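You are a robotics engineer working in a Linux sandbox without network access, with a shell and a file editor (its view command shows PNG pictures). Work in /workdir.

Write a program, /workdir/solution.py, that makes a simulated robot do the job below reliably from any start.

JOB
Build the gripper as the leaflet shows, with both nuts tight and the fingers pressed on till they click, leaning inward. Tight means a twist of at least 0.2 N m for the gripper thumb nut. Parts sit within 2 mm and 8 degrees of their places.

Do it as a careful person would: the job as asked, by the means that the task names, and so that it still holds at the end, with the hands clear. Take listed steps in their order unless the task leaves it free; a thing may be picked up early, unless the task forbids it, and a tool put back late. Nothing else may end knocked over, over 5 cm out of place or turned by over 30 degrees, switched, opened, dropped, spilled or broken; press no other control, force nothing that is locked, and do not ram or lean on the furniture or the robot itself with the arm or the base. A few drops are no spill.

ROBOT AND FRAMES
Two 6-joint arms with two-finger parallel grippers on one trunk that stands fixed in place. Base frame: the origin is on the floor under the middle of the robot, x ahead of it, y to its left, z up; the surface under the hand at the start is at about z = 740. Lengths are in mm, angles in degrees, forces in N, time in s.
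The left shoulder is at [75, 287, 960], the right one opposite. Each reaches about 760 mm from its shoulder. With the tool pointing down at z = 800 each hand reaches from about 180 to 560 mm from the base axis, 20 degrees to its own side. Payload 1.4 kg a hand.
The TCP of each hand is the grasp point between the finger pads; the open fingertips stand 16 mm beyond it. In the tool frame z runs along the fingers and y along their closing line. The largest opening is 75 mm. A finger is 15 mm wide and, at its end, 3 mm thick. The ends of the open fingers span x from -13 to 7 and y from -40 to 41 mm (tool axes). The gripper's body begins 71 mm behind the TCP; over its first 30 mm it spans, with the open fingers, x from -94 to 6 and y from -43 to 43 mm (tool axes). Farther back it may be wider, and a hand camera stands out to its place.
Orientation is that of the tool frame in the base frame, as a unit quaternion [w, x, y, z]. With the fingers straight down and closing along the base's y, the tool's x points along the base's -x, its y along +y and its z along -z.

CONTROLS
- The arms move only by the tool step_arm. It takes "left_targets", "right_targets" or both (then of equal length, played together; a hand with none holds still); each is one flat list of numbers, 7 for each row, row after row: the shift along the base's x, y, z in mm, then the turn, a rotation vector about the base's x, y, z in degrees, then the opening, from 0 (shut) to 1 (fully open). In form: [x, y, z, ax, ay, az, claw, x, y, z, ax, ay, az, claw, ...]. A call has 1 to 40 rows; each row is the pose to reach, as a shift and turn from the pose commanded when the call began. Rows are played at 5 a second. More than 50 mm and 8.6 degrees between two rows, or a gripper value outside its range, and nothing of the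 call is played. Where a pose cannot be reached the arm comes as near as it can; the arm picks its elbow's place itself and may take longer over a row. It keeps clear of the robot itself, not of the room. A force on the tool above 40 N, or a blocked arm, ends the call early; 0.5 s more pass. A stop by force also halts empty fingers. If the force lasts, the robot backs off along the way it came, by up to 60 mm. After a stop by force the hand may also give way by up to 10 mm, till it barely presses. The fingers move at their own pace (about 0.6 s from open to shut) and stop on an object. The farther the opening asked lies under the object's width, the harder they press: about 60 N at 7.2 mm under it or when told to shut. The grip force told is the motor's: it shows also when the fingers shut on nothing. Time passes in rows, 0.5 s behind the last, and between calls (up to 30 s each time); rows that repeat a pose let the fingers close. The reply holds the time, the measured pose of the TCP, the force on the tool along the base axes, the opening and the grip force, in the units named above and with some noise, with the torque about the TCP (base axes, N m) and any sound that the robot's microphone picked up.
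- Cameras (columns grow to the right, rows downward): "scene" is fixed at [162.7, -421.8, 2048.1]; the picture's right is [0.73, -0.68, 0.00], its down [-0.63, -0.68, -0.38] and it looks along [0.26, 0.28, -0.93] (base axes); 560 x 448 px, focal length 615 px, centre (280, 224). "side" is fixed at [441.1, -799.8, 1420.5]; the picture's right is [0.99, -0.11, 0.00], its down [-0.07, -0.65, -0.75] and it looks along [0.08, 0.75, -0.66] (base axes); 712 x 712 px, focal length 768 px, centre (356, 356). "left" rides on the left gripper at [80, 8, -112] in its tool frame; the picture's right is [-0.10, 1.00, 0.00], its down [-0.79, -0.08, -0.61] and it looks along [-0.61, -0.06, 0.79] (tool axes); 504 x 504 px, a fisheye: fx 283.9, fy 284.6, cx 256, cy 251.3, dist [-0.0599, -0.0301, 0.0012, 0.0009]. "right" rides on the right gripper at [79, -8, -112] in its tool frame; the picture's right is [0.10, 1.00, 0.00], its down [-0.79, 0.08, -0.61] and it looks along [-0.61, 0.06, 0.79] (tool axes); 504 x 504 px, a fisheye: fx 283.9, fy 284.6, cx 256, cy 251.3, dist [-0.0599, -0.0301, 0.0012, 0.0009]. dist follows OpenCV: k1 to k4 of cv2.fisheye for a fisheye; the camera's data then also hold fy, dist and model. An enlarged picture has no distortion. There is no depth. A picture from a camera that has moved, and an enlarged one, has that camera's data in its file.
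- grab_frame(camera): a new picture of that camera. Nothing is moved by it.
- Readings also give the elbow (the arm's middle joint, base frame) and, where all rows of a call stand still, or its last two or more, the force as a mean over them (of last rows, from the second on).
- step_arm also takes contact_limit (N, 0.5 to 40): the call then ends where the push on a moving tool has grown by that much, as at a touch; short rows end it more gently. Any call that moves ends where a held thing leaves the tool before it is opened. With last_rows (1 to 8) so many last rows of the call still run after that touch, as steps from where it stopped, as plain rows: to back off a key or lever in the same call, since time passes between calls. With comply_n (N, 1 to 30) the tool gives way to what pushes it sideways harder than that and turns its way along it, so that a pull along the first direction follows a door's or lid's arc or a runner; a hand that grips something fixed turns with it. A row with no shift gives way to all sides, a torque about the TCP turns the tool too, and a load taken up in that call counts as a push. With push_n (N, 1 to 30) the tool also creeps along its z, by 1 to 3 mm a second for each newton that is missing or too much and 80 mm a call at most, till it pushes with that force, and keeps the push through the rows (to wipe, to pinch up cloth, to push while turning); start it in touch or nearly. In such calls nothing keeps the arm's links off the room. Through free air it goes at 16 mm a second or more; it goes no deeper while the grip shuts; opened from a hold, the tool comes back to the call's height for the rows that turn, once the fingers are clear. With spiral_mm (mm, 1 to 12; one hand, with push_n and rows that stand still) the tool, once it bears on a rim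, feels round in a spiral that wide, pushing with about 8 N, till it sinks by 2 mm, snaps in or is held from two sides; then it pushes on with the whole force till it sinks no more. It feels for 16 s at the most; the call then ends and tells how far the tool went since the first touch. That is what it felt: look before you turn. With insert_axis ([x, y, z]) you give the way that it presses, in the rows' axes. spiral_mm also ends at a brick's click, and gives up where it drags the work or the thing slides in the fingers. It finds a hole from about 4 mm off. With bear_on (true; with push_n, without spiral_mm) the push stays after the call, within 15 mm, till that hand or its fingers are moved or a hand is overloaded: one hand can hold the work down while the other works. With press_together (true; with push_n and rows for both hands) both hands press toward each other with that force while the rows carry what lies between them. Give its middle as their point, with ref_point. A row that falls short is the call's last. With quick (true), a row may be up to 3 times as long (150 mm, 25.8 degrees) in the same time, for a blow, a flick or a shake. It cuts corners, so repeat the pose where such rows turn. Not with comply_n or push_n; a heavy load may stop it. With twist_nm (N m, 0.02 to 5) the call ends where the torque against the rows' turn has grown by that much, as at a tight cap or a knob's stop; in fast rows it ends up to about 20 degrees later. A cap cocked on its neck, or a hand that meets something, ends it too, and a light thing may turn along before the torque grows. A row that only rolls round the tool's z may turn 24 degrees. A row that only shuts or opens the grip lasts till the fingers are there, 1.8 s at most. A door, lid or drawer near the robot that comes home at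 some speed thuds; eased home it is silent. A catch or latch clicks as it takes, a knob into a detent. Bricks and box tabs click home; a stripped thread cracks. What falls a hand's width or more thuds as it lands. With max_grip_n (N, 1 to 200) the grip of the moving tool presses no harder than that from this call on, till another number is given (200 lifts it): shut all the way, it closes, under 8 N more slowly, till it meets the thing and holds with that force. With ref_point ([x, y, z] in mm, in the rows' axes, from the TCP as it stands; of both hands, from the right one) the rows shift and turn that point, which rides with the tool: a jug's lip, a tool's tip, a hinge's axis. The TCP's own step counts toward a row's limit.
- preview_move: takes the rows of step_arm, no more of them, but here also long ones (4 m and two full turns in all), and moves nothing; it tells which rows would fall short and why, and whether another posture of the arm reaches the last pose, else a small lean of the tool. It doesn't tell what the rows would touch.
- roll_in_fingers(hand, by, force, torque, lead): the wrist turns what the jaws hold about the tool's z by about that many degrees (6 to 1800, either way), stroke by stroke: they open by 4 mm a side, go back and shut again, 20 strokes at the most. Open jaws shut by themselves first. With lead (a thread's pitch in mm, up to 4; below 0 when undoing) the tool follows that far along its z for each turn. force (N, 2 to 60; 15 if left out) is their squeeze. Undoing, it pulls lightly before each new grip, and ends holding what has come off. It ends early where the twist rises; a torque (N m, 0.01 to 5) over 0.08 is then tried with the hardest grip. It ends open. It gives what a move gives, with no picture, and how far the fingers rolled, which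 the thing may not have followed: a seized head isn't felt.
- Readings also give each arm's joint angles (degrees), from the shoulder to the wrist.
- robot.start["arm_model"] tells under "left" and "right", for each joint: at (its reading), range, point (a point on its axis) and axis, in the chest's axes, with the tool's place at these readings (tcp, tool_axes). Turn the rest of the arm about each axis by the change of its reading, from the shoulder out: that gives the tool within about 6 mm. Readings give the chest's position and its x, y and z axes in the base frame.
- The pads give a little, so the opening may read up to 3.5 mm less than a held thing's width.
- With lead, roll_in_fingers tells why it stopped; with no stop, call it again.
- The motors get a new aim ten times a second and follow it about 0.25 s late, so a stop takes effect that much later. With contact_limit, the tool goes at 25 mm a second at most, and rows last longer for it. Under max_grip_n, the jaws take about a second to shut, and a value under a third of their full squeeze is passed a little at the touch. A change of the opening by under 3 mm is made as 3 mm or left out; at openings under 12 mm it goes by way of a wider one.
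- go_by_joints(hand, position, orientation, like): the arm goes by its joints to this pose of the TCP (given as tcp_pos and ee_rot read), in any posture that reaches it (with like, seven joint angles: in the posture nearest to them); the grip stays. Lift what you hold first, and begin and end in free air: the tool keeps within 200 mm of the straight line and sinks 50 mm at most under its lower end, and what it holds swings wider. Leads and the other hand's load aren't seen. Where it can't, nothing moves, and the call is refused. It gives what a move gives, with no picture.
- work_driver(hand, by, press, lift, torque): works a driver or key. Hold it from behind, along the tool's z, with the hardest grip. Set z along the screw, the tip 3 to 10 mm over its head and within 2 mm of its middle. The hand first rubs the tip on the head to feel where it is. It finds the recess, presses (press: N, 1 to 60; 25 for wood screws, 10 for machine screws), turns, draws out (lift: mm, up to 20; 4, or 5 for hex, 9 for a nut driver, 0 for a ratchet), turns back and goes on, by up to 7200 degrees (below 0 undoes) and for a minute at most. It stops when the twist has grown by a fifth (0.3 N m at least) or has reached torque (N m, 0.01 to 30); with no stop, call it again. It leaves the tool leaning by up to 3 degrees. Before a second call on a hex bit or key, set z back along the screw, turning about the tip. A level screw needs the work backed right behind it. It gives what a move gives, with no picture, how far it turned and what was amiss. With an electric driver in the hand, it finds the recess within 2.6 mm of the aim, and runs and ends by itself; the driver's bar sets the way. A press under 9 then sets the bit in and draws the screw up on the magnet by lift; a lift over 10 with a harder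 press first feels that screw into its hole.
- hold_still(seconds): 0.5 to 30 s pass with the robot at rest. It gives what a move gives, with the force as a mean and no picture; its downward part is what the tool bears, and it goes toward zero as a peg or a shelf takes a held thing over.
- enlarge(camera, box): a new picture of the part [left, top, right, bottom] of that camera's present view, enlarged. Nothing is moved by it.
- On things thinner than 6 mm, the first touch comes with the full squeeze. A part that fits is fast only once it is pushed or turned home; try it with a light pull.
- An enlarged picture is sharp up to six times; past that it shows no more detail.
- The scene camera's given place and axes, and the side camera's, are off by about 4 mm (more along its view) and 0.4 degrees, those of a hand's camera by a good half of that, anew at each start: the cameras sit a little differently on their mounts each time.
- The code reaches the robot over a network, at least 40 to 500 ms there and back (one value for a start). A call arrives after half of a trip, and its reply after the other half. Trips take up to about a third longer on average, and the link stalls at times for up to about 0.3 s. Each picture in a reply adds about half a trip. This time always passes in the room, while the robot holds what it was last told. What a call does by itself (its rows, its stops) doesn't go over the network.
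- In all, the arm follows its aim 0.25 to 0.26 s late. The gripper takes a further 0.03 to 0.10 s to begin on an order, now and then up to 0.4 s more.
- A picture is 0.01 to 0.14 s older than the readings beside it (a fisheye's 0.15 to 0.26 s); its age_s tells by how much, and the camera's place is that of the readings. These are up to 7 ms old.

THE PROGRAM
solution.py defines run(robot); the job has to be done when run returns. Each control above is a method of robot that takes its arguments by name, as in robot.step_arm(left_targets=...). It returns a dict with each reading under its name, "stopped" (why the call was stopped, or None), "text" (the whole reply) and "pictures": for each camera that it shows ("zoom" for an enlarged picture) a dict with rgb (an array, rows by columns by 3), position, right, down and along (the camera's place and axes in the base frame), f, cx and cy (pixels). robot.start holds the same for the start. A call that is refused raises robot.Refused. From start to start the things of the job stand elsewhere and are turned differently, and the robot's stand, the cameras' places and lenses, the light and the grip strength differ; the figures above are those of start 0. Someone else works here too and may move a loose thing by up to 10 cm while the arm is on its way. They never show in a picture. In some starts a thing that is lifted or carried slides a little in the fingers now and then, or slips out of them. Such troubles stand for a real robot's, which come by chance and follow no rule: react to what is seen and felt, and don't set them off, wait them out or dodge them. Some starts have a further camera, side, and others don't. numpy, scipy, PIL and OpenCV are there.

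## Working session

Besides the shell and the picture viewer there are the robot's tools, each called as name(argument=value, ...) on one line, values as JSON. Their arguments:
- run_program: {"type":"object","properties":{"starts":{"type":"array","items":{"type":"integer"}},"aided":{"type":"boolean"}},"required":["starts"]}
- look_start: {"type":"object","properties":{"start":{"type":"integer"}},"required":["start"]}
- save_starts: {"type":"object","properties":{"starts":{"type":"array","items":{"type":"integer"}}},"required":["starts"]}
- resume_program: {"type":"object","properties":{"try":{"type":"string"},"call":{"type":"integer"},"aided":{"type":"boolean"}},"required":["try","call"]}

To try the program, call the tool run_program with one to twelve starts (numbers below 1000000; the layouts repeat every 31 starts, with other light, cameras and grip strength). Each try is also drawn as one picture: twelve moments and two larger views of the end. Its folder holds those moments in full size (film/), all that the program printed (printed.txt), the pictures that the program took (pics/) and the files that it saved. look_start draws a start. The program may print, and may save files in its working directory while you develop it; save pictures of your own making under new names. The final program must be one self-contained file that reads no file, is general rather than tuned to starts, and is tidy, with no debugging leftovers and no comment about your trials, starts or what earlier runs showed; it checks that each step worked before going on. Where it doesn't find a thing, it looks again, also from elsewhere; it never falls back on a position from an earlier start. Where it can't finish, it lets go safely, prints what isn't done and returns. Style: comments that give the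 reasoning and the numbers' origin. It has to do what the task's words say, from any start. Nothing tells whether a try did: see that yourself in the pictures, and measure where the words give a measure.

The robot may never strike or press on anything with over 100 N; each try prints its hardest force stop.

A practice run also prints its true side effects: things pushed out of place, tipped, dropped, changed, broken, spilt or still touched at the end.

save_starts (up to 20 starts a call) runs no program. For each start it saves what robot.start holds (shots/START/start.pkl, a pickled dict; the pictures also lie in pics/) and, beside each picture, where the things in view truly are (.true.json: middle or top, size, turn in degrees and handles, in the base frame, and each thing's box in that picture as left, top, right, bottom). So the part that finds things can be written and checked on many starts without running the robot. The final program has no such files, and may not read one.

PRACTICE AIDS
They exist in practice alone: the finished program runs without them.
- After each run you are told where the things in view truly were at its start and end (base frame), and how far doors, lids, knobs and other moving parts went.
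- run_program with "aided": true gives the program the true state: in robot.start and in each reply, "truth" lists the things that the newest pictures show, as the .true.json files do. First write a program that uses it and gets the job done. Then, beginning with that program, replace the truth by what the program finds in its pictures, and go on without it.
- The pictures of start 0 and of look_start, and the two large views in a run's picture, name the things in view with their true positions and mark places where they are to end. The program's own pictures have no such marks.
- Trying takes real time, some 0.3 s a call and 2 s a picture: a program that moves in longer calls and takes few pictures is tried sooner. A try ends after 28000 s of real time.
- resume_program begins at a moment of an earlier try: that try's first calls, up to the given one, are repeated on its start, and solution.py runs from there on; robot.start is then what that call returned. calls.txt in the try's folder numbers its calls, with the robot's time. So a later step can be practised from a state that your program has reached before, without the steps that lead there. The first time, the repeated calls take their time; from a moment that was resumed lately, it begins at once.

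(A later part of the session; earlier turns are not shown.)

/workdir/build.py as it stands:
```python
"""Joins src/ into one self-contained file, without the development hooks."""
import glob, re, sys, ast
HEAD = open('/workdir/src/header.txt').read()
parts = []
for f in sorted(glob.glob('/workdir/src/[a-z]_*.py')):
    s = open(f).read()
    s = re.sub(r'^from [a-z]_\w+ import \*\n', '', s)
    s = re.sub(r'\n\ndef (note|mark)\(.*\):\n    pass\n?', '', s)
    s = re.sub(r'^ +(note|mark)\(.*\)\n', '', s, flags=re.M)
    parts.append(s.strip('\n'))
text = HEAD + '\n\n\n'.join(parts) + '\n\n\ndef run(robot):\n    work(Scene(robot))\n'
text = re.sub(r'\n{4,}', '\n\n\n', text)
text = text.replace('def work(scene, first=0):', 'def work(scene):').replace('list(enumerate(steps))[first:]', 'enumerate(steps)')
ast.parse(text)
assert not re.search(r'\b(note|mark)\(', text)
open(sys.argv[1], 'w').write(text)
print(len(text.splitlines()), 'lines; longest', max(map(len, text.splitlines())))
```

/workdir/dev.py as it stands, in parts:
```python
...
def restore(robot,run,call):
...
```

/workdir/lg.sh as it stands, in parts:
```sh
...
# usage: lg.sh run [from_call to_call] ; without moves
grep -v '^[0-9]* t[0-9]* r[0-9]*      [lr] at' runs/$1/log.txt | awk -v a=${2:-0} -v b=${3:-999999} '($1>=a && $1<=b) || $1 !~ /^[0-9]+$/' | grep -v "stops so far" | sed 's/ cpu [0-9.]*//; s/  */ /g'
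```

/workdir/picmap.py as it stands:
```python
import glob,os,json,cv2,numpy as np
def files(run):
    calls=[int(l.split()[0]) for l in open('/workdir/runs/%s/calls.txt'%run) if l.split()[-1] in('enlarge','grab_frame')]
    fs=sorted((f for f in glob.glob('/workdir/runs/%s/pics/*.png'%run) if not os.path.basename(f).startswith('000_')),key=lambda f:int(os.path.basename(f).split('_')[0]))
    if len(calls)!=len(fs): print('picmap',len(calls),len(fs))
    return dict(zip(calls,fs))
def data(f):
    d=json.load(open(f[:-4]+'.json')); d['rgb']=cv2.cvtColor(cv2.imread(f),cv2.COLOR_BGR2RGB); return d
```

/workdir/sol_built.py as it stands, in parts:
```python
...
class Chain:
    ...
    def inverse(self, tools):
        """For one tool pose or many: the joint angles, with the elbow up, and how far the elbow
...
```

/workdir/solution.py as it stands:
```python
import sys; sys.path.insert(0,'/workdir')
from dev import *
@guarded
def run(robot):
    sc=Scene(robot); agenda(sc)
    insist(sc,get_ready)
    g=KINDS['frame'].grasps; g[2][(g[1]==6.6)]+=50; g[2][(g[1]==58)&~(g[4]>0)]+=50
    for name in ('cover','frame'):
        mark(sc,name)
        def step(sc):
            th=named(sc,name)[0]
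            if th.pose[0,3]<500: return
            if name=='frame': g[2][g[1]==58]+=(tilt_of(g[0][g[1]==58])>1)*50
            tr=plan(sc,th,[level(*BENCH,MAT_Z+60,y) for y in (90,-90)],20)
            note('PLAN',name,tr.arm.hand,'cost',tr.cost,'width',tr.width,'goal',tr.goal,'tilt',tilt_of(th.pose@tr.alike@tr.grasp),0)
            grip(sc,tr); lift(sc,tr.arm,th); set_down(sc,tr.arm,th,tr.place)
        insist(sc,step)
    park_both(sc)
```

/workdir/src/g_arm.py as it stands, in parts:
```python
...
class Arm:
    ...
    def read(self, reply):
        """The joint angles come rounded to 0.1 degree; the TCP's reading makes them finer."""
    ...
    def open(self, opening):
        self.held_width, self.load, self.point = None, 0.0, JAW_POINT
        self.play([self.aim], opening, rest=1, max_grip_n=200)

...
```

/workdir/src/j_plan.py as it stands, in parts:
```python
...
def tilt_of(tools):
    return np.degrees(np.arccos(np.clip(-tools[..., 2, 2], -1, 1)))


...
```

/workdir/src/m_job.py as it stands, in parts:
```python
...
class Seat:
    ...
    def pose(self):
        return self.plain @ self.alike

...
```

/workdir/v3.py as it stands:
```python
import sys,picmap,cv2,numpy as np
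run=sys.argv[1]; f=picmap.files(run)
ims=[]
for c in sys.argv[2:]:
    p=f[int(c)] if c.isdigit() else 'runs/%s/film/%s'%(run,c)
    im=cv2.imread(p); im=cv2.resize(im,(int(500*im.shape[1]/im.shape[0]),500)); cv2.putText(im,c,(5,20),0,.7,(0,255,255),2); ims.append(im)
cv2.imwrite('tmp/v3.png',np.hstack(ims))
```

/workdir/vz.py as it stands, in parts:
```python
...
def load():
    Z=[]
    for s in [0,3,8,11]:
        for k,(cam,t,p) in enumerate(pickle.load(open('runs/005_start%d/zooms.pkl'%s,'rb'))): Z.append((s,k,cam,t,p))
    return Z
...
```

```bash
cd /workdir && for r in runs/047*; do echo == $r; a=$(grep -n "CHECKPOINT.*cover" $r/log.txt | head -1 | cut -d: -f1); tail -n +$a $r/log.txt | grep "PLAN\|held\|TROUB\| m[0-9]" | sed 's/ cpu [0-9.]*//; s/  */ /g; s/ sd \[.*//' | cut -c1-120; done; python st1.py >/dev/null; a=$(grep -n "CHECKPOINT.*cover" runs/047_start6201/log.txt | head -1 | cut -d: -f1); tail -n +$a runs/047_start6201/log.txt | grep " r at" | sed 's/ cpu [0-9.]*//; s/  */ /g; s/ T \[.*//; s/ aim+ \[[^]]*\]//; s/ lead \[[^]]*\]//' | cut -c1-200 | head -20
```

```text
== runs/047_start1073
55 t56 r80 PLAN cover right cost 19.24 width 24.00 goal None tilt 30.01 0
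58 t66 r88 m22 cover +0 q 0.69 n 313 d [-0.47 0.99 1.18 -0.01 -0.28 0.13]
66 t73 r93 m23 cover +0 q 0.77 n 284 d [0.09 0.37 -0.11 -0.06 -0.20 0.01]
84 t88 r107 m24 cover +0 held q 0.78 n 283 d [0.10 0.06 0.53 0.26 0.38 0.34]
87 t96 r115 m25 cover +0 held q 0.81 n 283 d [-0.01 0.10 -0.05 0.07 -0.14 -0.06]
108 t113 r131 m26 cover +0 q 0.84 n 315 d [-0.08 0.29 4.36 0.48 0.10 -0.52]
108 t113 r134 PLAN frame left cost 28.00 width 35.00 goal None tilt 30.01 0
112 t130 r144 m27 frame +0 q 0.81 n 363 d [5.12 -3.74 2.39 -0.05 -0.10 -0.17]
118 t135 r148 m28 frame +0 q 0.80 n 354 d [-0.21 -0.10 0.10 0.03 0.09 0.03]
130 t146 r159 m29 frame +0 held q 0.79 n 341 d [-0.07 -0.03 0.66 -0.15 0.14 -0.09]
133 t152 r165 m30 frame +0 held q 0.77 n 341 d [-0.01 0.03 -0.00 0.09 -0.01 0.08]
155 t170 r179 m31 frame +0 q 0.77 n 366 d [-0.91 -0.24 2.74 -0.36 0.14 0.33]
== runs/047_start6201
49 t75 r90 PLAN cover right cost 19.24 width 24.00 goal None tilt 30.00 0
52 t86 r97 m22 cover +0 q 0.65 n 317 d [5.90 5.39 1.93 0.31 -0.40 0.12]
58 t93 r102 m23 cover +0 q 0.62 n 292 d [0.86 0.72 -0.28 -0.02 -0.06 0.16]
77 t114 r120 m24 cover +0 held q 0.79 n 275 d [0.46 0.13 0.02 0.32 0.76 0.18]
80 t123 r128 m25 cover +0 held q 0.77 n 275 d [0.01 0.04 0.05 -0.02 -0.11 -0.03]
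101 t146 r148 m26 cover +0 q 0.81 n 310 d [-1.09 0.16 1.49 0.18 -0.03 -0.33]
101 t146 r151 PLAN frame left cost 28.00 width 35.00 goal None tilt 30.01 0
105 t162 r160 m27 frame +0 q 0.81 n 366 d [-0.73 3.70 -0.11 0.43 -0.30 0.12]
111 t168 r164 m28 frame +0 q 0.82 n 351 d [0.22 0.14 0.18 0.02 -0.08 0.08]
124 t183 r178 m29 frame +0 held q 0.80 n 342 d [0.15 -0.07 0.90 -0.14 0.12 -0.00]
127 t192 r184 m30 frame +0 held q 0.79 n 341 d [0.02 0.11 0.05 0.09 -0.08 0.04]
146 t213 r201 m31 frame +0 q 0.78 n 367 d [0.24 0.82 0.70 -0.19 0.39 0.18]
== runs/047_start6203
48 t82 r93 PLAN cover right cost 19.24 width 24.00 goal None tilt 30.00 0
51 t94 r101 m22 cover +0 q 0.62 n 318 d [-0.34 3.06 1.52 0.21 -0.53 0.25]
57 t101 r106 m23 cover +0 q 0.59 n 294 d [0.02 0.35 -0.33 -0.01 -0.36 0.06]
71 t118 r123 m24 cover +0 held q 0.73 n 285 d [1.03 0.13 0.84 -0.13 0.77 0.08]
74 t127 r131 m25 cover +0 held q 0.73 n 285 d [-0.06 -0.01 -0.04 0.03 0.01 -0.00]
96 t153 r154 m26 cover +0 q 0.79 n 317 d [-0.96 0.47 2.54 0.04 0.51 0.08]
96 t153 r156 PLAN frame left cost 28.00 width 35.00 goal None tilt 30.00 0
100 t170 r167 m27 frame +0 q 0.84 n 366 d [0.01 2.25 0.16 0.30 -0.33 0.08]
106 t177 r171 m28 frame +0 q 0.84 n 350 d [0.20 -0.25 0.51 0.03 -0.14 0.06]
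118 t192 r185 m29 frame +0 held q 0.82 n 343 d [0.21 -0.03 0.61 -0.10 -0.11 -0.17]
121 t201 r195 m30 frame +0 held q 0.81 n 343 d [0.00 0.05 -0.01 0.14 -0.05 0.04]
142 t226 r216 m31 frame +0 q 0.79 n 366 d [0.09 1.01 -0.31 0.12 0.30 0.15]
== runs/047_start6206
50 t71 r86 PLAN cover right cost 19.24 width 24.00 goal None tilt 30.00 0
53 t82 r94 m22 cover +0 q 0.72 n 314 d [1.54 1.21 1.80 0.03 -0.45 0.23]
59 t88 r98 m23 cover +0 q 0.77 n 288 d [0.46 0.16 -0.11 -0.01 -0.27 0.04]
74 t104 r111 m24 cover +0 held q 0.80 n 279 d [0.44 0.07 0.58 0.20 0.27 0.18]
77 t113 r124 m25 cover +0 held q 0.81 n 277 d [-0.01 0.02 -0.06 0.02 -0.05 0.00]
97 t133 r141 m26 cover +0 q 0.86 n 313 d [-1.26 -0.03 1.13 0.16 0.40 -0.22]
97 t133 r144 PLAN frame left cost 28.00 width 35.00 goal None tilt 30.01 0
101 t150 r154 m27 frame +0 q 0.84 n 367 d [-1.55 5.36 -0.85 0.49 -0.34 0.25]
107 t156 r158 m28 frame +0 q 0.84 n 352 d [-0.07 -0.01 -0.29 0.07 -0.06 0.08]
120 t170 r172 m29 frame +0 held q 0.82 n 343 d [0.27 -0.03 0.92 0.01 -0.06 0.01]
123 t179 r179 m30 frame +0 held q 0.82 n 343 d [0.01 0.00 -0.00 0.08 -0.05 0.04]
142 t198 r194 m31 frame +0 q 0.82 n 366 d [-0.09 1.30 -0.18 0.17 0.79 0.07]
50 t85 r94 r at [625.28 -338.18 803.10] moved [161.14 -68.38 -81.32 -3.60 -21.13 18.44] p 0.0 w 40.0 F [-2.40 0.60 0.10]
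53 t88 r98 r at [623.39 -343.95 791.67] moved [1.76 0.62 -9.43 0.05 0.08 0.07] p 0.0 w 40.0 F [-11.50 1.20 1.70]
54 t90 r98 r at [628.84 -344.00 786.19] moved [5.44 -0.05 -5.48 -0.09 -1.21 0.04] p 0.0 w 40.0 F [-1.10 -0.10 1.50]
55 t91 r99 r at [627.35 -342.59 780.39] moved [-1.49 1.41 -5.80 0.03 0.57 0.12] p 0.0 w 40.0 F [-4.50 0.00 1.50]
56 t92 r100 r at [627.37 -341.75 779.61] moved [0.02 0.84 -0.78 0.03 0.06 0.00] p 0.0 w 40.0 F [-6.30 0.50 1.00]
59 t95 r102 r at [626.84 -341.28 775.37] moved [0.17 1.09 -4.62 0.03 0.07 0.11] p 0.0 w 40.0 F [-2.70 -0.10 1.80]
60 t96 r103 r at [626.52 -341.23 773.23] moved [-0.32 0.05 -2.13 0.06 0.25 -0.09] p 0.0 w 40.0 F [2.50 -0.80 0.60]
61 t97 r104 r at [626.72 -339.64 773.07] moved [0.20 1.59 -0.16 0.01 -0.01 0.03] p 0.0 w 40.0 F [-4.90 -0.30 1.20]
62 t98 r105 r at [628.34 -339.76 773.32] moved [1.63 -0.12 0.25 -0.04 -0.45 0.12] p 0.0 w 40.0 F [-3.60 0.80 1.10]
63 t99 r105 r at [626.61 -339.69 772.66] moved [-1.74 0.07 -0.66 0.08 0.52 -0.01] p 0.0 w 40.0 F [-7.10 0.30 -1.50]
64 t100 r106 r at [630.50 -340.34 773.88] moved [3.89 -0.65 1.22 -0.15 -1.22 -0.01] p 0.0 w 40.0 F [-3.10 -0.80 1.10]
65 t101 r106 r at [626.09 -339.78 772.89] moved [-4.41 0.56 -0.99 0.12 1.04 -0.03] p 0.0 w 40.0 F [11.20 -1.10 -3.00]
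66 t102 r107 r at [626.74 -340.07 772.93] moved [0.66 -0.29 0.05 -0.14 0.10 0.22] p 0.0 w 40.0 F [1.50 0.70 -0.60]
67 t103 r108 r at [626.71 -340.33 772.23] moved [-0.03 -0.26 -0.71 -0.03 0.05 0.07] p 0.0 w 40.0 F [-6.60 1.70 1.00]
68 t104 r109 r at [627.74 -340.35 771.38] moved [1.03 -0.02 -0.84 -0.00 -0.75 -0.10] p 0.1 w 40.0 F [0.70 0.00 0.30]
69 t106 r110 r at [627.12 -340.16 770.02] moved [-0.61 0.19 -1.37 0.11 0.26 0.04] p 0.0 w 40.0 F [-11.20 2.20 2.10]
70 t107 r111 r at [626.89 -340.16 770.38] moved [-0.23 0.01 0.37 0.00 0.00 -0.00] p 0.0 w 40.0 F [-5.50 0.90 0.80]
71 t109 r113 r at [626.85 -339.98 770.49] moved [-0.04 0.17 0.11 0.05 0.09 0.01] p 0.0 w 23.0 F [-2.10 1.20 0.00]
72 t110 r114 r at [626.85 -339.95 770.80] moved [-0.00 0.03 0.31 -0.09 -0.05 -0.02] p 0.0 w 23.0 F [4.10 -0.70 -2.00]
73 t111 r115 r at [622.78 -339.68 771.68] moved [-4.07 0.27 0.88 0.10 0.99 0.05] p 0.0 w 23.0 F [2.60 0.50 -2.50]
```

```bash
cd /workdir && python build.py solution.py && cp solution.py sol_built_v3.py && diff sol_built_v2.py sol_built_v3.py; cp -r src src_bak13; python -c "
print([(s,s%31) for s in (7007,7045,7077,7109,7141,7173)])"
```

```text
2935 lines; longest 117
1266c1266,1267
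<          [((0, y, 13), Y, 6.6, (4.5,), LEANS, 2) for y in (-25.7, 25.7)]),
---
>          [((0, y, 13), Y, 6.6, (4.5,), LEANS, 2) for y in (-25.7, 25.7)]
>          + [((x, 0, 14), X, 35, (4,), (0,), 12) for x in (-58.5, 58.5)]),
1274c1275,1276
<          [((0, 0, 2.9), Y, 58, (1.6,), LEANS[3:], 0)]
---
>          # Far out, the hand has to lean by 30 degrees: then the jaws' corners go into the two slots.
>          [((0, 0, 2.9), Y, 58, (1.6,), LEANS[3:], 0), ((0, 0, 9.3), X, 24, (4.9,), (0,), 2)]
[(7007, 1), (7045, 8), (7077, 9), (7109, 10), (7141, 11), (7173, 12)]
```

run_program(starts=[7007,7045,7077,7109,7141,7173])

```text
start 7007: the program ran to its end; ended at 2495 s after 1874 calls; force stops 0; side effects: none; picture: runs/048_start7007/film.png
truly, at the start (base frame, mm): gripper body middle [468.0, -120.0, 784.0], turned -74.0 degrees; servo motor middle [545.0, 80.0, 770.0], turned -90.0 degrees; guide frame middle [618.0, 145.0, 752.0], turned -90.0 degrees; brass pinion middle [546.0, 130.0, 749.0], turned -90.0 degrees; slotted cover middle [622.0, -345.0, 755.0], turned -90.0 degrees; brass spacer middle [545.0, 225.0, 750.0], turned -90.0 degrees; toothed slider middle [479.0, 166.0, 759.0], turned -90.0 degrees; rubber fingertip middle [540.0, -240.0, 757.0], turned -174.0 degrees; brass spacer middle [477.0, 225.0, 750.0], turned -90.0 degrees; toothed slider middle [479.0, 78.0, 759.0], turned -90.0 degrees; rubber fingertip middle [477.0, -350.0, 757.0], turned -90.0 degrees; gripper thumb nut middle [522.0, -401.0, 751.0], turned 162.0 degrees; gripper finger middle [521.0, -312.0, 754.0], turned -90.0 degrees; gripper thumb nut middle [566.0, -410.0, 751.0], turned -100.0 degrees; gripper finger middle [454.0, -290.0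, 754.0], turned 167.0 degrees; gripper drive tray middle [550.0, 145.0, 746.0], turned -90.0 degrees
truly, at the end (base frame, mm): gripper body middle [303.0, 4.0, 784.0], turned 89.0 degrees; servo motor middle [303.0, -6.0, 782.0], turned 89.0 degrees; guide frame middle [303.0, 4.0, 801.0], turned 89.0 degrees; brass pinion middle [303.0, 4.0, 803.0], turned 19.0 degrees; slotted cover middle [303.0, 4.0, 812.0], turned 89.0 degrees; brass spacer middle [304.0, 70.0, 786.0], turned -162.0 degrees; toothed slider middle [296.0, 8.0, 814.0], turned 89.0 degrees; rubber fingertip middle [303.0, -14.0, 865.0], turned 89.0 degrees; brass spacer middle [303.0, -62.0, 786.0], turned -99.0 degrees; toothed slider middle [310.0, 0.0, 814.0], turned -91.0 degrees; rubber fingertip middle [303.0, 22.0, 865.0], turned 89.0 degrees; gripper thumb nut middle [304.0, 70.0, 822.0], turned -145.0 degrees; gripper finger middle [303.0, 28.0, 844.0], turned 89.0 degrees; gripper thumb nut middle [302.0, -62.0, 822.0], turned -3.0 degrees; gripper finger middle [303.0, -20.0, 844.0], turned -91.0 degrees; gripper drive tray middle [550.0, 145.0, 746.0], turned -90.0 degrees
the right arm was stopped: stopped in row 28 (right hand): the arm was blocked; the commanded pose is now the measured one
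  (the right arm doesn't reach there)
the nut isn't where it was
something is in the right hand's way
The gripper is built.

start 7045: the program ran to its end; ended at 2026 s after 1691 calls; force stops 0; side effects: none; picture: runs/048_start7045/film.png
truly, at the start (base frame, mm): gripper body middle [474.0, 3.0, 784.0], turned -150.0 degrees; servo motor middle [558.0, 169.0, 770.0], turned 63.0 degrees; guide frame middle [618.0, 245.0, 752.0], turned -90.0 degrees; brass pinion middle [545.0, 243.0, 749.0], turned -90.0 degrees; slotted cover middle [622.0, -245.0, 755.0], turned -90.0 degrees; brass spacer middle [545.0, 325.0, 750.0], turned -90.0 degrees; toothed slider middle [479.0, 266.0, 759.0], turned -90.0 degrees; rubber fingertip middle [555.0, -324.0, 757.0], turned -35.0 degrees; brass spacer middle [477.0, 325.0, 750.0], turned -90.0 degrees; toothed slider middle [479.0, 178.0, 759.0], turned -90.0 degrees; rubber fingertip middle [509.0, -157.0, 757.0], turned 16.0 degrees; gripper thumb nut middle [563.0, -164.0, 751.0], turned 94.0 degrees; gripper finger middle [522.0, -199.0, 754.0], turned 52.0 degrees; gripper thumb nut middle [483.0, -306.0, 751.0], turned 46.0 degrees; gripper finger middle [477.0, -177.0, 772.0], turned -90.0 degrees; gripper drive tray middle [550.0, 245.0, 746.0], turned -90.0 degrees
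truly, at the end (base frame, mm): gripper body middle [316.0, 0.0, 784.0], turned -95.0 degrees; servo motor middle [317.0, 10.0, 782.0], turned -96.0 degrees; guide frame middle [317.0, 0.0, 801.0], turned -96.0 degrees; brass pinion middle [316.0, 0.0, 803.0], turned 175.0 degrees; slotted cover middle [316.0, 0.0, 812.0], turned 85.0 degrees; brass spacer middle [323.0, 65.0, 786.0], turned 41.0 degrees; toothed slider middle [310.0, 4.0, 814.0], turned 85.0 degrees; rubber fingertip middle [318.0, 17.0, 865.0], turned 84.0 degrees; brass spacer middle [310.0, -65.0, 786.0], turned -65.0 degrees; toothed slider middle [323.0, -5.0, 814.0], turned -95.0 degrees; rubber fingertip middle [315.0, -18.0, 865.0], turned 84.0 degrees; gripper thumb nut middle [323.0, 66.0, 822.0], turned -42.0 degrees; gripper finger middle [319.0, 23.0, 844.0], turned 84.0 degrees; gripper thumb nut middle [310.0, -66.0, 822.0], turned 152.0 degrees; gripper finger middle [315.0, -24.0, 844.0], turned -95.0 degrees; gripper drive tray middle [550.0, 245.0, 746.0], turned -90.0 degrees
The gripper is built.

start 7077: the program ran to its end; ended at 2181 s after 1752 calls; force stops 0; side effects: none; picture: runs/048_start7077/film.png
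truly, at the start (base frame, mm): gripper body middle [557.0, 13.0, 784.0], turned 27.0 degrees; servo motor middle [545.0, 180.0, 770.0], turned -90.0 degrees; guide frame middle [618.0, 245.0, 752.0], turned -90.0 degrees; brass pinion middle [545.0, 243.0, 749.0], turned -90.0 degrees; slotted cover middle [622.0, -245.0, 755.0], turned -90.0 degrees; brass spacer middle [545.0, 325.0, 750.0], turned -90.0 degrees; toothed slider middle [479.0, 266.0, 759.0], turned -90.0 degrees; rubber fingertip middle [545.0, -250.0, 757.0], turned -90.0 degrees; brass spacer middle [477.0, 325.0, 750.0], turned -90.0 degrees; toothed slider middle [479.0, 178.0, 759.0], turned -90.0 degrees; rubber fingertip middle [490.0, -248.0, 757.0], turned 83.0 degrees; gripper thumb nut middle [545.0, -320.0, 751.0], turned -90.0 degrees; gripper finger middle [545.0, -177.0, 772.0], turned -90.0 degrees; gripper thumb nut middle [477.0, -320.0, 751.0], turned -90.0 degrees; gripper finger middle [509.0, -159.0, 754.0], turned 66.0 degrees; gripper drive tray middle [550.0, 245.0, 746.0], turned -90.0 degrees
truly, at the end (base frame, mm): gripper body middle [319.0, 2.0, 784.0], turned 87.0 degrees; servo motor middle [318.0, -7.0, 782.0], turned 87.0 degrees; guide frame middle [319.0, 2.0, 801.0], turned -94.0 degrees; brass pinion middle [319.0, 3.0, 803.0], turned 22.0 degrees; slotted cover middle [319.0, 3.0, 812.0], turned 86.0 degrees; brass spacer middle [315.0, -63.0, 786.0], turned -145.0 degrees; toothed slider middle [312.0, 7.0, 814.0], turned 87.0 degrees; rubber fingertip middle [320.0, 20.0, 865.0], turned -94.0 degrees; brass spacer middle [323.0, 68.0, 786.0], turned 92.0 degrees; toothed slider middle [326.0, -1.0, 814.0], turned -93.0 degrees; rubber fingertip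 middle [318.0, -15.0, 865.0], turned 87.0 degrees; gripper thumb nut middle [323.0, 68.0, 822.0], turned -16.0 degrees; gripper finger middle [320.0, 26.0, 844.0], turned 86.0 degrees; gripper thumb nut middle [315.0, -63.0, 822.0], turned 31.0 degrees; gripper finger middle [317.0, -20.0, 844.0], turned -93.0 degrees; gripper drive tray middle [550.0, 245.0, 746.0], turned -90.0 degrees
something is in the left hand's way
The gripper is built.

start 7109: the program ran to its end; ended at 1665 s after 1523 calls; force stops 0; side effects: none; picture: runs/048_start7109/film.png
truly, at the start (base frame, mm): gripper body middle [514.0, -1.0, 784.0], turned -44.0 degrees; servo motor middle [545.0, 180.0, 770.0], turned -90.0 degrees; guide frame middle [618.0, 245.0, 752.0], turned -90.0 degrees; brass pinion middle [532.0, 271.0, 749.0], turned 134.0 degrees; slotted cover middle [622.0, -245.0, 755.0], turned -90.0 degrees; brass spacer middle [545.0, 325.0, 750.0], turned -90.0 degrees; toothed slider middle [479.0, 266.0, 759.0], turned -90.0 degrees; rubber fingertip middle [535.0, -213.0, 757.0], turned 10.0 degrees; brass spacer middle [477.0, 325.0, 750.0], turned -90.0 degrees; toothed slider middle [489.0, 185.0, 759.0], turned 99.0 degrees; rubber fingertip middle [441.0, -147.0, 757.0], turned -75.0 degrees; gripper thumb nut middle [558.0, -302.0, 751.0], turned -133.0 degrees; gripper finger middle [545.0, -177.0, 772.0], turned -90.0 degrees; gripper thumb nut middle [498.0, -293.0, 751.0], turned 166.0 degrees; gripper finger middle [477.0, -177.0, 772.0], turned -90.0 degrees; gripper drive tray middle [550.0, 245.0, 746.0], turned -90.0 degrees
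truly, at the end (base frame, mm): gripper body middle [316.0, 1.0, 784.0], turned -97.0 degrees; servo motor middle [318.0, 10.0, 782.0], turned -97.0 degrees; guide frame middle [316.0, 0.0, 801.0], turned -98.0 degrees; brass pinion middle [317.0, 0.0, 803.0], turned 63.0 degrees; slotted cover middle [316.0, 0.0, 812.0], turned 83.0 degrees; brass spacer middle [325.0, 66.0, 786.0], turned 179.0 degrees; toothed slider middle [323.0, -4.0, 814.0], turned -98.0 degrees; rubber fingertip middle [319.0, 18.0, 865.0], turned 83.0 degrees; brass spacer middle [307.0, -65.0, 786.0], turned -108.0 degrees; toothed slider middle [310.0, 5.0, 814.0], turned 83.0 degrees; rubber fingertip middle [315.0, -17.0, 865.0], turned 82.0 degrees; gripper thumb nut middle [308.0, -65.0, 822.0], turned -96.0 degrees; gripper finger middle [319.0, 23.0, 844.0], turned 83.0 degrees; gripper thumb nut middle [325.0, 66.0, 822.0], turned -72.0 degrees; gripper finger middle [314.0, -22.0, 844.0], turned -98.0 degrees; gripper finger tray middle [550.0, -245.0, 746.0], turned -90.0 degrees
The gripper is built.

start 7141: the program ran to its end; ended at 2240 s after 1617 calls; force stops 0; side effects: none; picture: runs/048_start7141/film.png
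truly, at the start (base frame, mm): gripper body middle [453.0, -5.0, 784.0], turned -26.0 degrees; servo motor middle [545.0, 180.0, 770.0], turned -90.0 degrees; guide frame middle [618.0, 245.0, 752.0], turned -90.0 degrees; brass pinion middle [545.0, 278.0, 749.0], turned 6.0 degrees; slotted cover middle [622.0, -245.0, 755.0], turned -90.0 degrees; brass spacer middle [545.0, 325.0, 750.0], turned -90.0 degrees; toothed slider middle [479.0, 266.0, 759.0], turned -90.0 degrees; rubber fingertip middle [564.0, -263.0, 757.0], turned -51.0 degrees; brass spacer middle [477.0, 325.0, 750.0], turned -90.0 degrees; toothed slider middle [479.0, 178.0, 759.0], turned -90.0 degrees; rubber fingertip middle [590.0, -147.0, 757.0], turned 99.0 degrees; gripper thumb nut middle [545.0, -320.0, 751.0], turned -90.0 degrees; gripper finger middle [541.0, -206.0, 754.0], turned -21.0 degrees; gripper thumb nut middle [498.0, -286.0, 751.0], turned -65.0 degrees; gripper finger middle [477.0, -177.0, 772.0], turned -90.0 degrees; gripper drive tray middle [550.0, 245.0, 746.0], turned -90.0 degrees
truly, at the end (base frame, mm): gripper body middle [318.0, 2.0, 784.0], turned 82.0 degrees; servo motor middle [317.0, -7.0, 782.0], turned 82.0 degrees; guide frame middle [318.0, 3.0, 801.0], turned -98.0 degrees; brass pinion middle [318.0, 3.0, 803.0], turned -81.0 degrees; slotted cover middle [318.0, 2.0, 812.0], turned 82.0 degrees; brass spacer middle [309.0, -63.0, 786.0], turned -148.0 degrees; toothed slider middle [312.0, 9.0, 814.0], turned 82.0 degrees; rubber fingertip middle [320.0, 21.0, 865.0], turned 82.0 degrees; brass spacer middle [328.0, 68.0, 786.0], turned -107.0 degrees; toothed slider middle [325.0, -3.0, 814.0], turned -98.0 degrees; rubber fingertip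 middle [316.0, -16.0, 865.0], turned 82.0 degrees; gripper thumb nut middle [327.0, 68.0, 822.0], turned -12.0 degrees; gripper finger middle [315.0, -21.0, 844.0], turned -98.0 degrees; gripper thumb nut middle [309.0, -63.0, 822.0], turned 64.0 degrees; gripper finger middle [321.0, 27.0, 844.0], turned 82.0 degrees; gripper drive tray middle [550.0, 245.0, 746.0], turned -90.0 degrees
The gripper is built.

start 7173: the program ran to its end; ended at 2070 s after 1773 calls; force stops 0; side effects: none; picture: runs/048_start7173/film.png
truly, at the start (base frame, mm): gripper body middle [488.0, -59.0, 784.0], turned 23.0 degrees; servo motor middle [549.0, 102.0, 770.0], turned 60.0 degrees; guide frame middle [618.0, 195.0, 752.0], turned -90.0 degrees; brass pinion middle [545.0, 193.0, 749.0], turned -90.0 degrees; slotted cover middle [629.0, -297.0, 755.0], turned -89.0 degrees; brass spacer middle [545.0, 275.0, 750.0], turned -90.0 degrees; toothed slider middle [479.0, 216.0, 759.0], turned -90.0 degrees; rubber fingertip middle [565.0, -300.0, 757.0], turned -14.0 degrees; brass spacer middle [477.0, 275.0, 750.0], turned -90.0 degrees; toothed slider middle [479.0, 128.0, 759.0], turned -90.0 degrees; rubber fingertip middle [513.0, -280.0, 757.0], turned 74.0 degrees; gripper thumb nut middle [527.0, -353.0, 751.0], turned -69.0 degrees; gripper finger middle [453.0, -222.0, 754.0], turned -14.0 degrees; gripper thumb nut middle [486.0, -375.0, 751.0], turned -89.0 degrees; gripper finger middle [510.0, -236.0, 754.0], turned 111.0 degrees; gripper finger tray middle [557.0, -299.0, 746.0], turned -89.0 degrees
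truly, at the end (base frame, mm): gripper body middle [324.0, 4.0, 784.0], turned 89.0 degrees; servo motor middle [324.0, -6.0, 782.0], turned 89.0 degrees; guide frame middle [325.0, 4.0, 801.0], turned 89.0 degrees; brass pinion middle [324.0, 3.0, 803.0], turned -179.0 degrees; slotted cover middle [324.0, 4.0, 812.0], turned 89.0 degrees; brass spacer middle [324.0, -62.0, 786.0], turned -167.0 degrees; toothed slider middle [317.0, 7.0, 814.0], turned 89.0 degrees; rubber fingertip middle [325.0, -14.0, 865.0], turned 89.0 degrees; brass spacer middle [326.0, 70.0, 786.0], turned -107.0 degrees; toothed slider middle [332.0, 0.0, 814.0], turned -91.0 degrees; rubber fingertip middle [324.0, 21.0, 865.0], turned 88.0 degrees; gripper thumb nut middle [323.0, -62.0, 822.0], turned 43.0 degrees; gripper finger middle [324.0, -20.0, 844.0], turned -91.0 degrees; gripper thumb nut middle [325.0, 70.0, 822.0], turned 21.0 degrees; gripper finger middle [325.0, 26.0, 844.0], turned 89.0 degrees; gripper drive tray middle [550.0, 195.0, 746.0], turned -90.0 degrees
The gripper is built.
```

```bash
cd /workdir; grep -n "go_by_joints" runs/048_start7007/calls.txt; n=$(grep -n "go_by_joints" runs/048_start7007/calls.txt | head -1 | cut -d: -f1); sed -n "$((n-22)),$((n+12))p" runs/048_start7007/calls.txt; ls runs/048_start7007/film
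```

```text
1129:1129 1473.6 s go_by_joints
1136:1136 1487.6 s go_by_joints
1394:1394 1878.8 s go_by_joints
1107 1448.2 s step_arm
1108 1449.3 s step_arm
1109 1451.3 s step_arm
1110 1452.7 s hold_still
1111 1453.0 s enlarge
1112 1454.4 s step_arm
1113 1455.4 s step_arm
1114 1456.4 s step_arm
1115 1458.2 s step_arm
1116 1459.3 s step_arm
1117 1460.4 s step_arm
1118 1461.4 s step_arm
1119 1462.4 s step_arm
1120 1463.4 s step_arm
1121 1464.5 s step_arm
1122 1465.9 s step_arm
1123 1467.0 s step_arm
1124 1468.0 s step_arm
1125 1469.0 s step_arm
1126 1470.3 s step_arm
1127 1471.6 s hold_still
1128 1471.9 s enlarge
1129 1473.6 s go_by_joints
1130 1480.6 s step_arm
1131 1482.1 s step_arm
1132 1483.1 s step_arm
1133 1484.2 s step_arm
1134 1485.2 s step_arm
1135 1486.5 s step_arm
1136 1487.6 s go_by_joints
1137 1494.5 s step_arm
1138 1494.8 s enlarge
1139 1495.3 s enlarge
1140 1495.9 s enlarge
1141 1496.5 s enlarge
00_0s.png
01_66s.png
02_111s.png
03_230s.png
04_437s.png
05_617s.png
06_841s.png
07_1040s.png
08_1419s.png
09_1947s.png
10_2158s.png
11_2495s.png
```

View /workdir/runs/048_start7007/film.png

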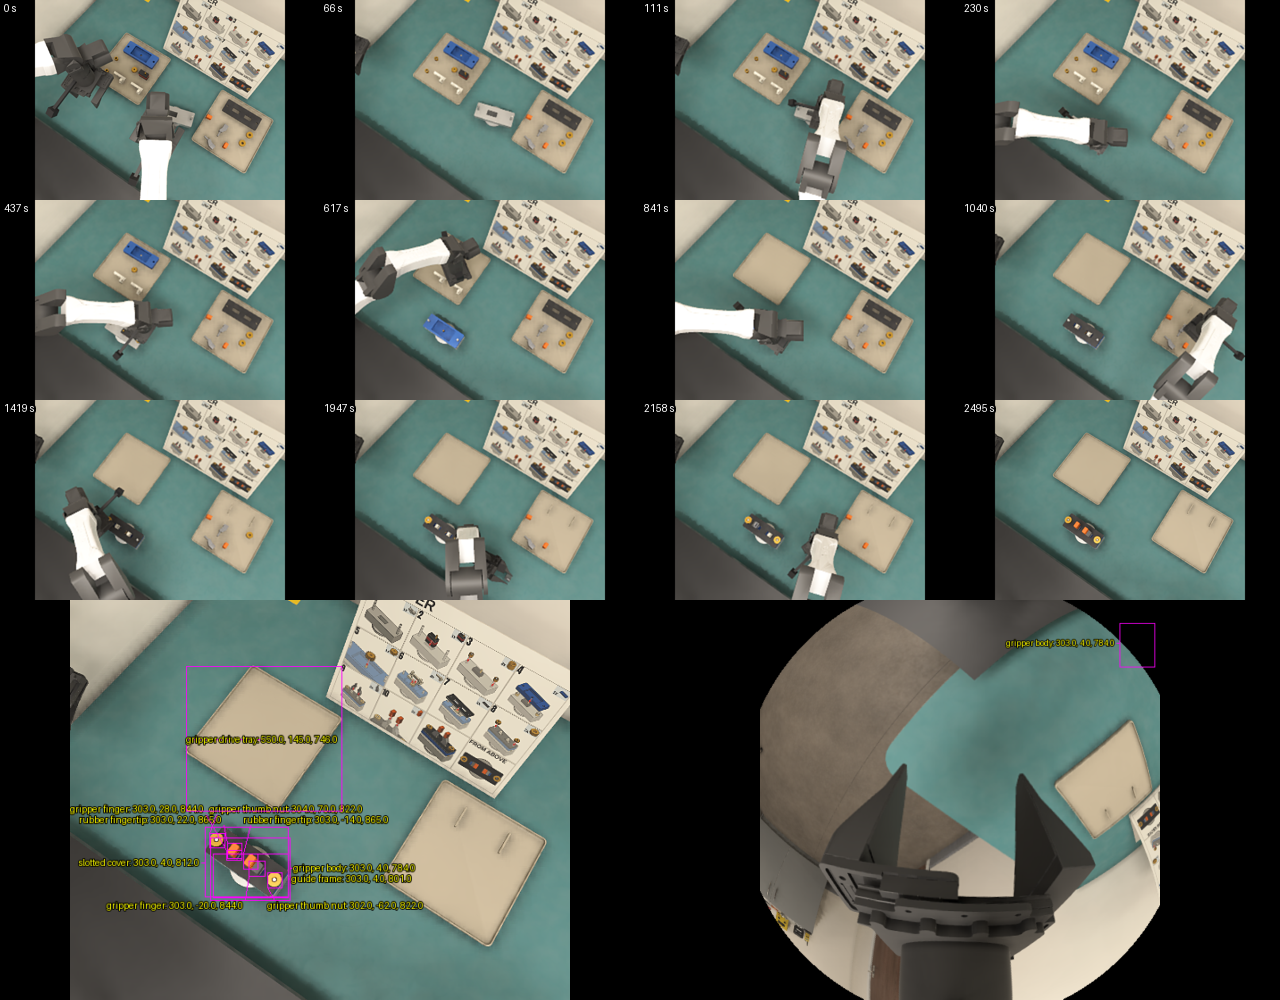

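```bash
cd /workdir && sed -n "1084,1107p;1141,1185p" runs/048_start7007/calls.txt | tr '\n' ';' ; python - <<'E'
import picmap,json
f=picmap.files('048_start7007')
for c in sorted(f):
    if 1080<c<1130 or 1160<c<1200:
        d=json.load(open(f[c][:-4]+'.json')); print(c,[round(v) for v in d['position']],[round(v,2) for v in d['along']])
E
```

```text
1084 1405.0 s step_arm;1085 1406.1 s step_arm;1086 1407.7 s step_arm;1087 1410.2 s step_arm;1088 1411.7 s step_arm;1089 1412.7 s step_arm;1090 1415.2 s step_arm;1091 1416.5 s hold_still;1092 1416.8 s enlarge;1093 1418.2 s step_arm;1094 1419.3 s step_arm;1095 1420.9 s step_arm;1096 1423.5 s step_arm;1097 1426.0 s step_arm;1098 1427.5 s step_arm;1099 1428.5 s step_arm;1100 1431.0 s step_arm;1101 1432.3 s hold_still;1102 1432.6 s enlarge;1103 1433.9 s step_arm;1104 1435.0 s step_arm;1105 1436.6 s step_arm;1106 1446.8 s step_arm;1107 1448.2 s step_arm;1141 1496.5 s enlarge;1142 1497.0 s enlarge;1143 1497.5 s enlarge;1144 1498.1 s enlarge;1145 1498.7 s enlarge;1146 1506.1 s step_arm;1147 1507.5 s hold_still;1148 1507.9 s enlarge;1149 1509.5 s step_arm;1150 1510.5 s step_arm;1151 1511.6 s step_arm;1152 1512.6 s step_arm;1153 1515.3 s step_arm;1154 1516.8 s step_arm;1155 1518.3 s hold_still;1156 1518.6 s grab_frame;1157 1519.3 s enlarge;1158 1526.9 s step_arm;1159 1527.2 s enlarge;1160 1527.7 s enlarge;1161 1528.3 s enlarge;1162 1529.0 s enlarge;1163 1529.6 s enlarge;1164 1530.1 s enlarge;1165 1530.7 s enlarge;1166 1531.2 s enlarge;1167 1531.7 s enlarge;1168 1532.2 s enlarge;1169 1532.7 s enlarge;1170 1533.2 s enlarge;1171 1533.6 s enlarge;1172 1534.1 s enlarge;1173 1534.5 s enlarge;1174 1535.0 s enlarge;1175 1535.9 s enlarge;1176 1543.0 s step_arm;1177 1544.4 s hold_still;1178 1544.7 s enlarge;1179 1546.0 s step_arm;1180 1547.1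 s step_arm;1181 1548.1 s step_arm;1182 1549.1 s step_arm;1183 1550.2 s step_arm;1184 1551.2 s step_arm;1185 1552.5 s hold_still;1083 [404, 42, 951] [-0.65, 0.04, -0.76]
1092 [401, 40, 949] [-0.65, 0.04, -0.76]
1102 [401, 40, 950] [-0.65, 0.04, -0.76]
1111 [403, 46, 957] [-0.64, 0.04, -0.77]
1128 [394, 28, 982] [-0.61, 0.14, -0.78]
1161 [249, -205, 1764] [0.24, 0.16, -0.96]
1162 [249, -205, 1764] [0.24, 0.16, -0.96]
1163 [249, -205, 1764] [0.24, 0.16, -0.96]
1164 [249, -205, 1764] [0.24, 0.16, -0.96]
1165 [249, -205, 1764] [0.24, 0.16, -0.96]
1166 [249, -205, 1764] [0.24, 0.16, -0.96]
1167 [249, -205, 1764] [0.24, 0.16, -0.96]
1168 [249, -205, 1764] [0.24, 0.16, -0.96]
1169 [249, -205, 1764] [0.24, 0.16, -0.96]
1170 [249, -205, 1764] [0.24, 0.16, -0.96]
1171 [249, -205, 1764] [0.24, 0.16, -0.96]
1172 [249, -205, 1764] [0.24, 0.16, -0.96]
1173 [249, -205, 1764] [0.24, 0.16, -0.96]
1174 [249, -205, 1764] [0.24, 0.16, -0.96]
1175 [249, -205, 1764] [0.24, 0.16, -0.96]
1178 [472, -458, 889] [0.72, 0.35, -0.6]
1186 [472, -454, 860] [0.7, 0.37, -0.61]
```

```bash
cd /workdir && python v3.py 048_start7007 1139 1148 1156 && python - <<'E'
import picmap,json
f=picmap.files('048_start7007')
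for c in (1148,1156):
    d=json.load(open(f[c][:-4]+'.json')); print(c,[round(v) for v in d['position']],[round(v,2) for v in d['along']])
E
grep -l "arm was blocked" runs/0[34]*/log.txt | while read f; do echo $f; grep -B1 -A2 "STOP.*blocked" $f | grep " at \|STOP" | sed 's/ T \[.*//; s/  */ /g' | cut -c1-210; done | head -60
```

```text
1148 [602, -488, 888] [-0.28, 0.59, -0.76]
1156 [553, -479, 1021] [-0.24, 0.58, -0.78]
runs/031_start1004/log.txt
581 t679 r732 l at [314.39 -9.42 838.24] moved [0.04 -0.50 -0.08 -0.16 0.08 -0.11] aim+ [2.59 -0.57 0.50] lead [17.49 -63.65 23.06] p 0.0 w 57.9 F [1.30 3.50 -3.00]
582 t680 r733 STOP stopped in row 1 (left hand): the arm was blocked; the commanded pose is now the measured one
582 t680 r733 l at [314.59 -6.08 836.96] moved [0.21 3.35 -1.28 0.47 0.22 -0.05] aim+ [-17.59 67.31 -24.52] lead [0.00 0.00 0.00] p 0.0 w 57.9 F [-0.20 0.20 -1.30]
```

View /workdir/tmp/v3.png

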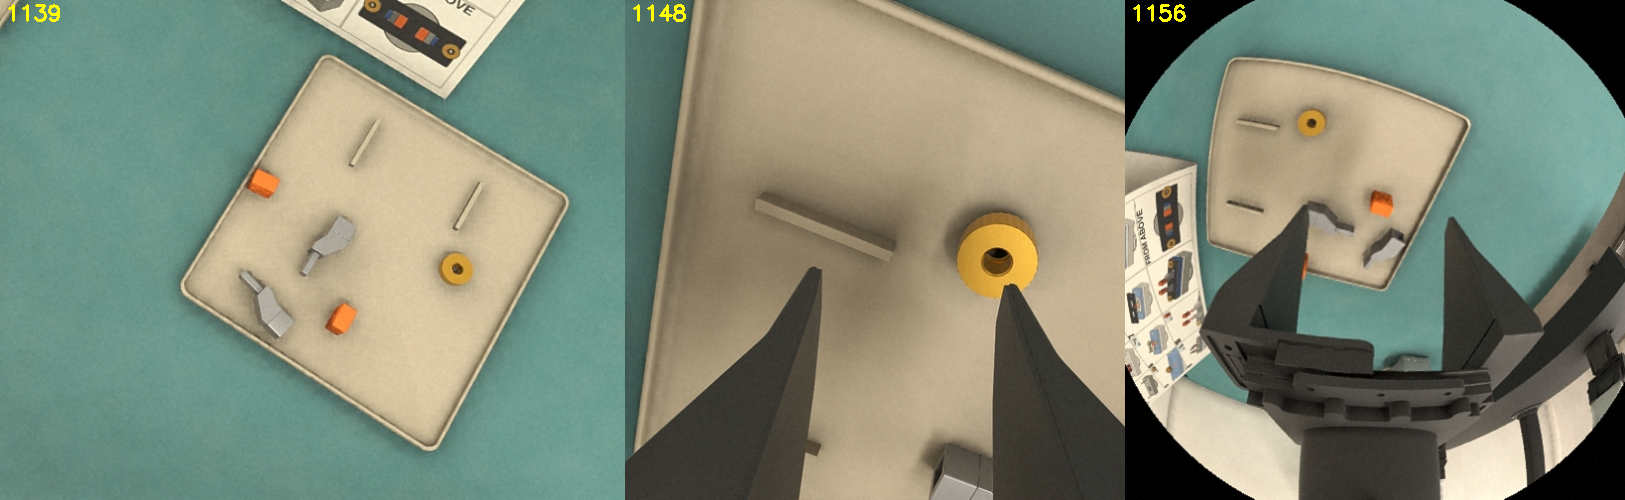

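```bash
cd /workdir && cat > t24.py <<'E'
from dev import *
import picmap,json
run='048_start7007'
f=picmap.files(run)
sc=restore(None,'045_start6201',183); arm=sc.arms[1]
def told(d): return pose(d['position'],np.array([d['right'],d['down'],d['along']]).T)
print(open('runs/%s/pics/000_right.json'%run).read()[:600])
mount=inv(arm.chain.tool)@arm.lens.told
for c in sorted(f):
    d=json.load(open(f[c][:-4]+'.json'))
    if 780<c<1200 and d['position'][2]<1100 and d['position'][1]<-250:
        # the zoom's axes are turned; only the camera's place is used
        print(c,np.round(d['position']),np.round(d['along'],2),round(d['f']),end=' ')
        if c==1156:
            t=told(d)@inv(mount); print(t[:3,3],tilt_of(t),arm.chain.inverse(t),end='')
        print()
E
python t24.py; sed -n "1385,1400p" runs/048_start7007/calls.txt | tr '\n' ';'
```

```text
{"position": [220.4, -149.2, 1087.3], "right": [-0.1043, 0.9946, 0.0021], "down": [0.7947, 0.0822, 0.6014], "along": [0.598, 0.0644, -0.799], "f": 283.9, "cx": 256.0, "cy": 251.3, "fy": 284.6, "dist": [-0.0599, -0.0301, 0.0012, 0.0009], "model": "fisheye", "age_s": 0.249}
823 [ 517. -478.  912.] [ 0.04  0.6  -0.8 ] 739 
829 [ 520. -479.  890.] [ 0.03  0.6  -0.8 ] 1042 
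845 [ 520. -480.  903.] [ 0.02  0.61 -0.79] 1032 
1148 [ 602. -488.  888.] [-0.28  0.59 -0.76] 638 
1156 [ 553. -479. 1021.] [-0.24  0.58 -0.78] 284 [ 521.86 -404.13  910.97] 4.178872283581097 (array([  -7.39,   50.23,   48.48,   85.38,   90.76, -108.9 ]), np.float64(34.72033154201858))
1157 [ 554. -479. 1023.] [-0.23  0.58 -0.78] 1100 
1178 [ 472. -458.  889.] [ 0.72  0.35 -0.6 ] 620 
1186 [ 472. -454.  860.] [ 0.7   0.37 -0.61] 939 
1385 1865.5 s step_arm;1386 1866.6 s step_arm;1387 1868.2 s step_arm;1388 1869.2 s step_arm;1389 1870.2 s step_arm;1390 1871.3 s step_arm;1391 1872.5 s step_arm;1392 1873.8 s hold_still;1393 1874.2 s enlarge;1394 1878.8 s go_by_joints;1395 1885.8 s step_arm;1396 1887.2 s hold_still;1397 1887.5 s enlarge;1398 1888.8 s step_arm;1399 1889.9 s step_arm;1400 1891.0 s step_arm;
```

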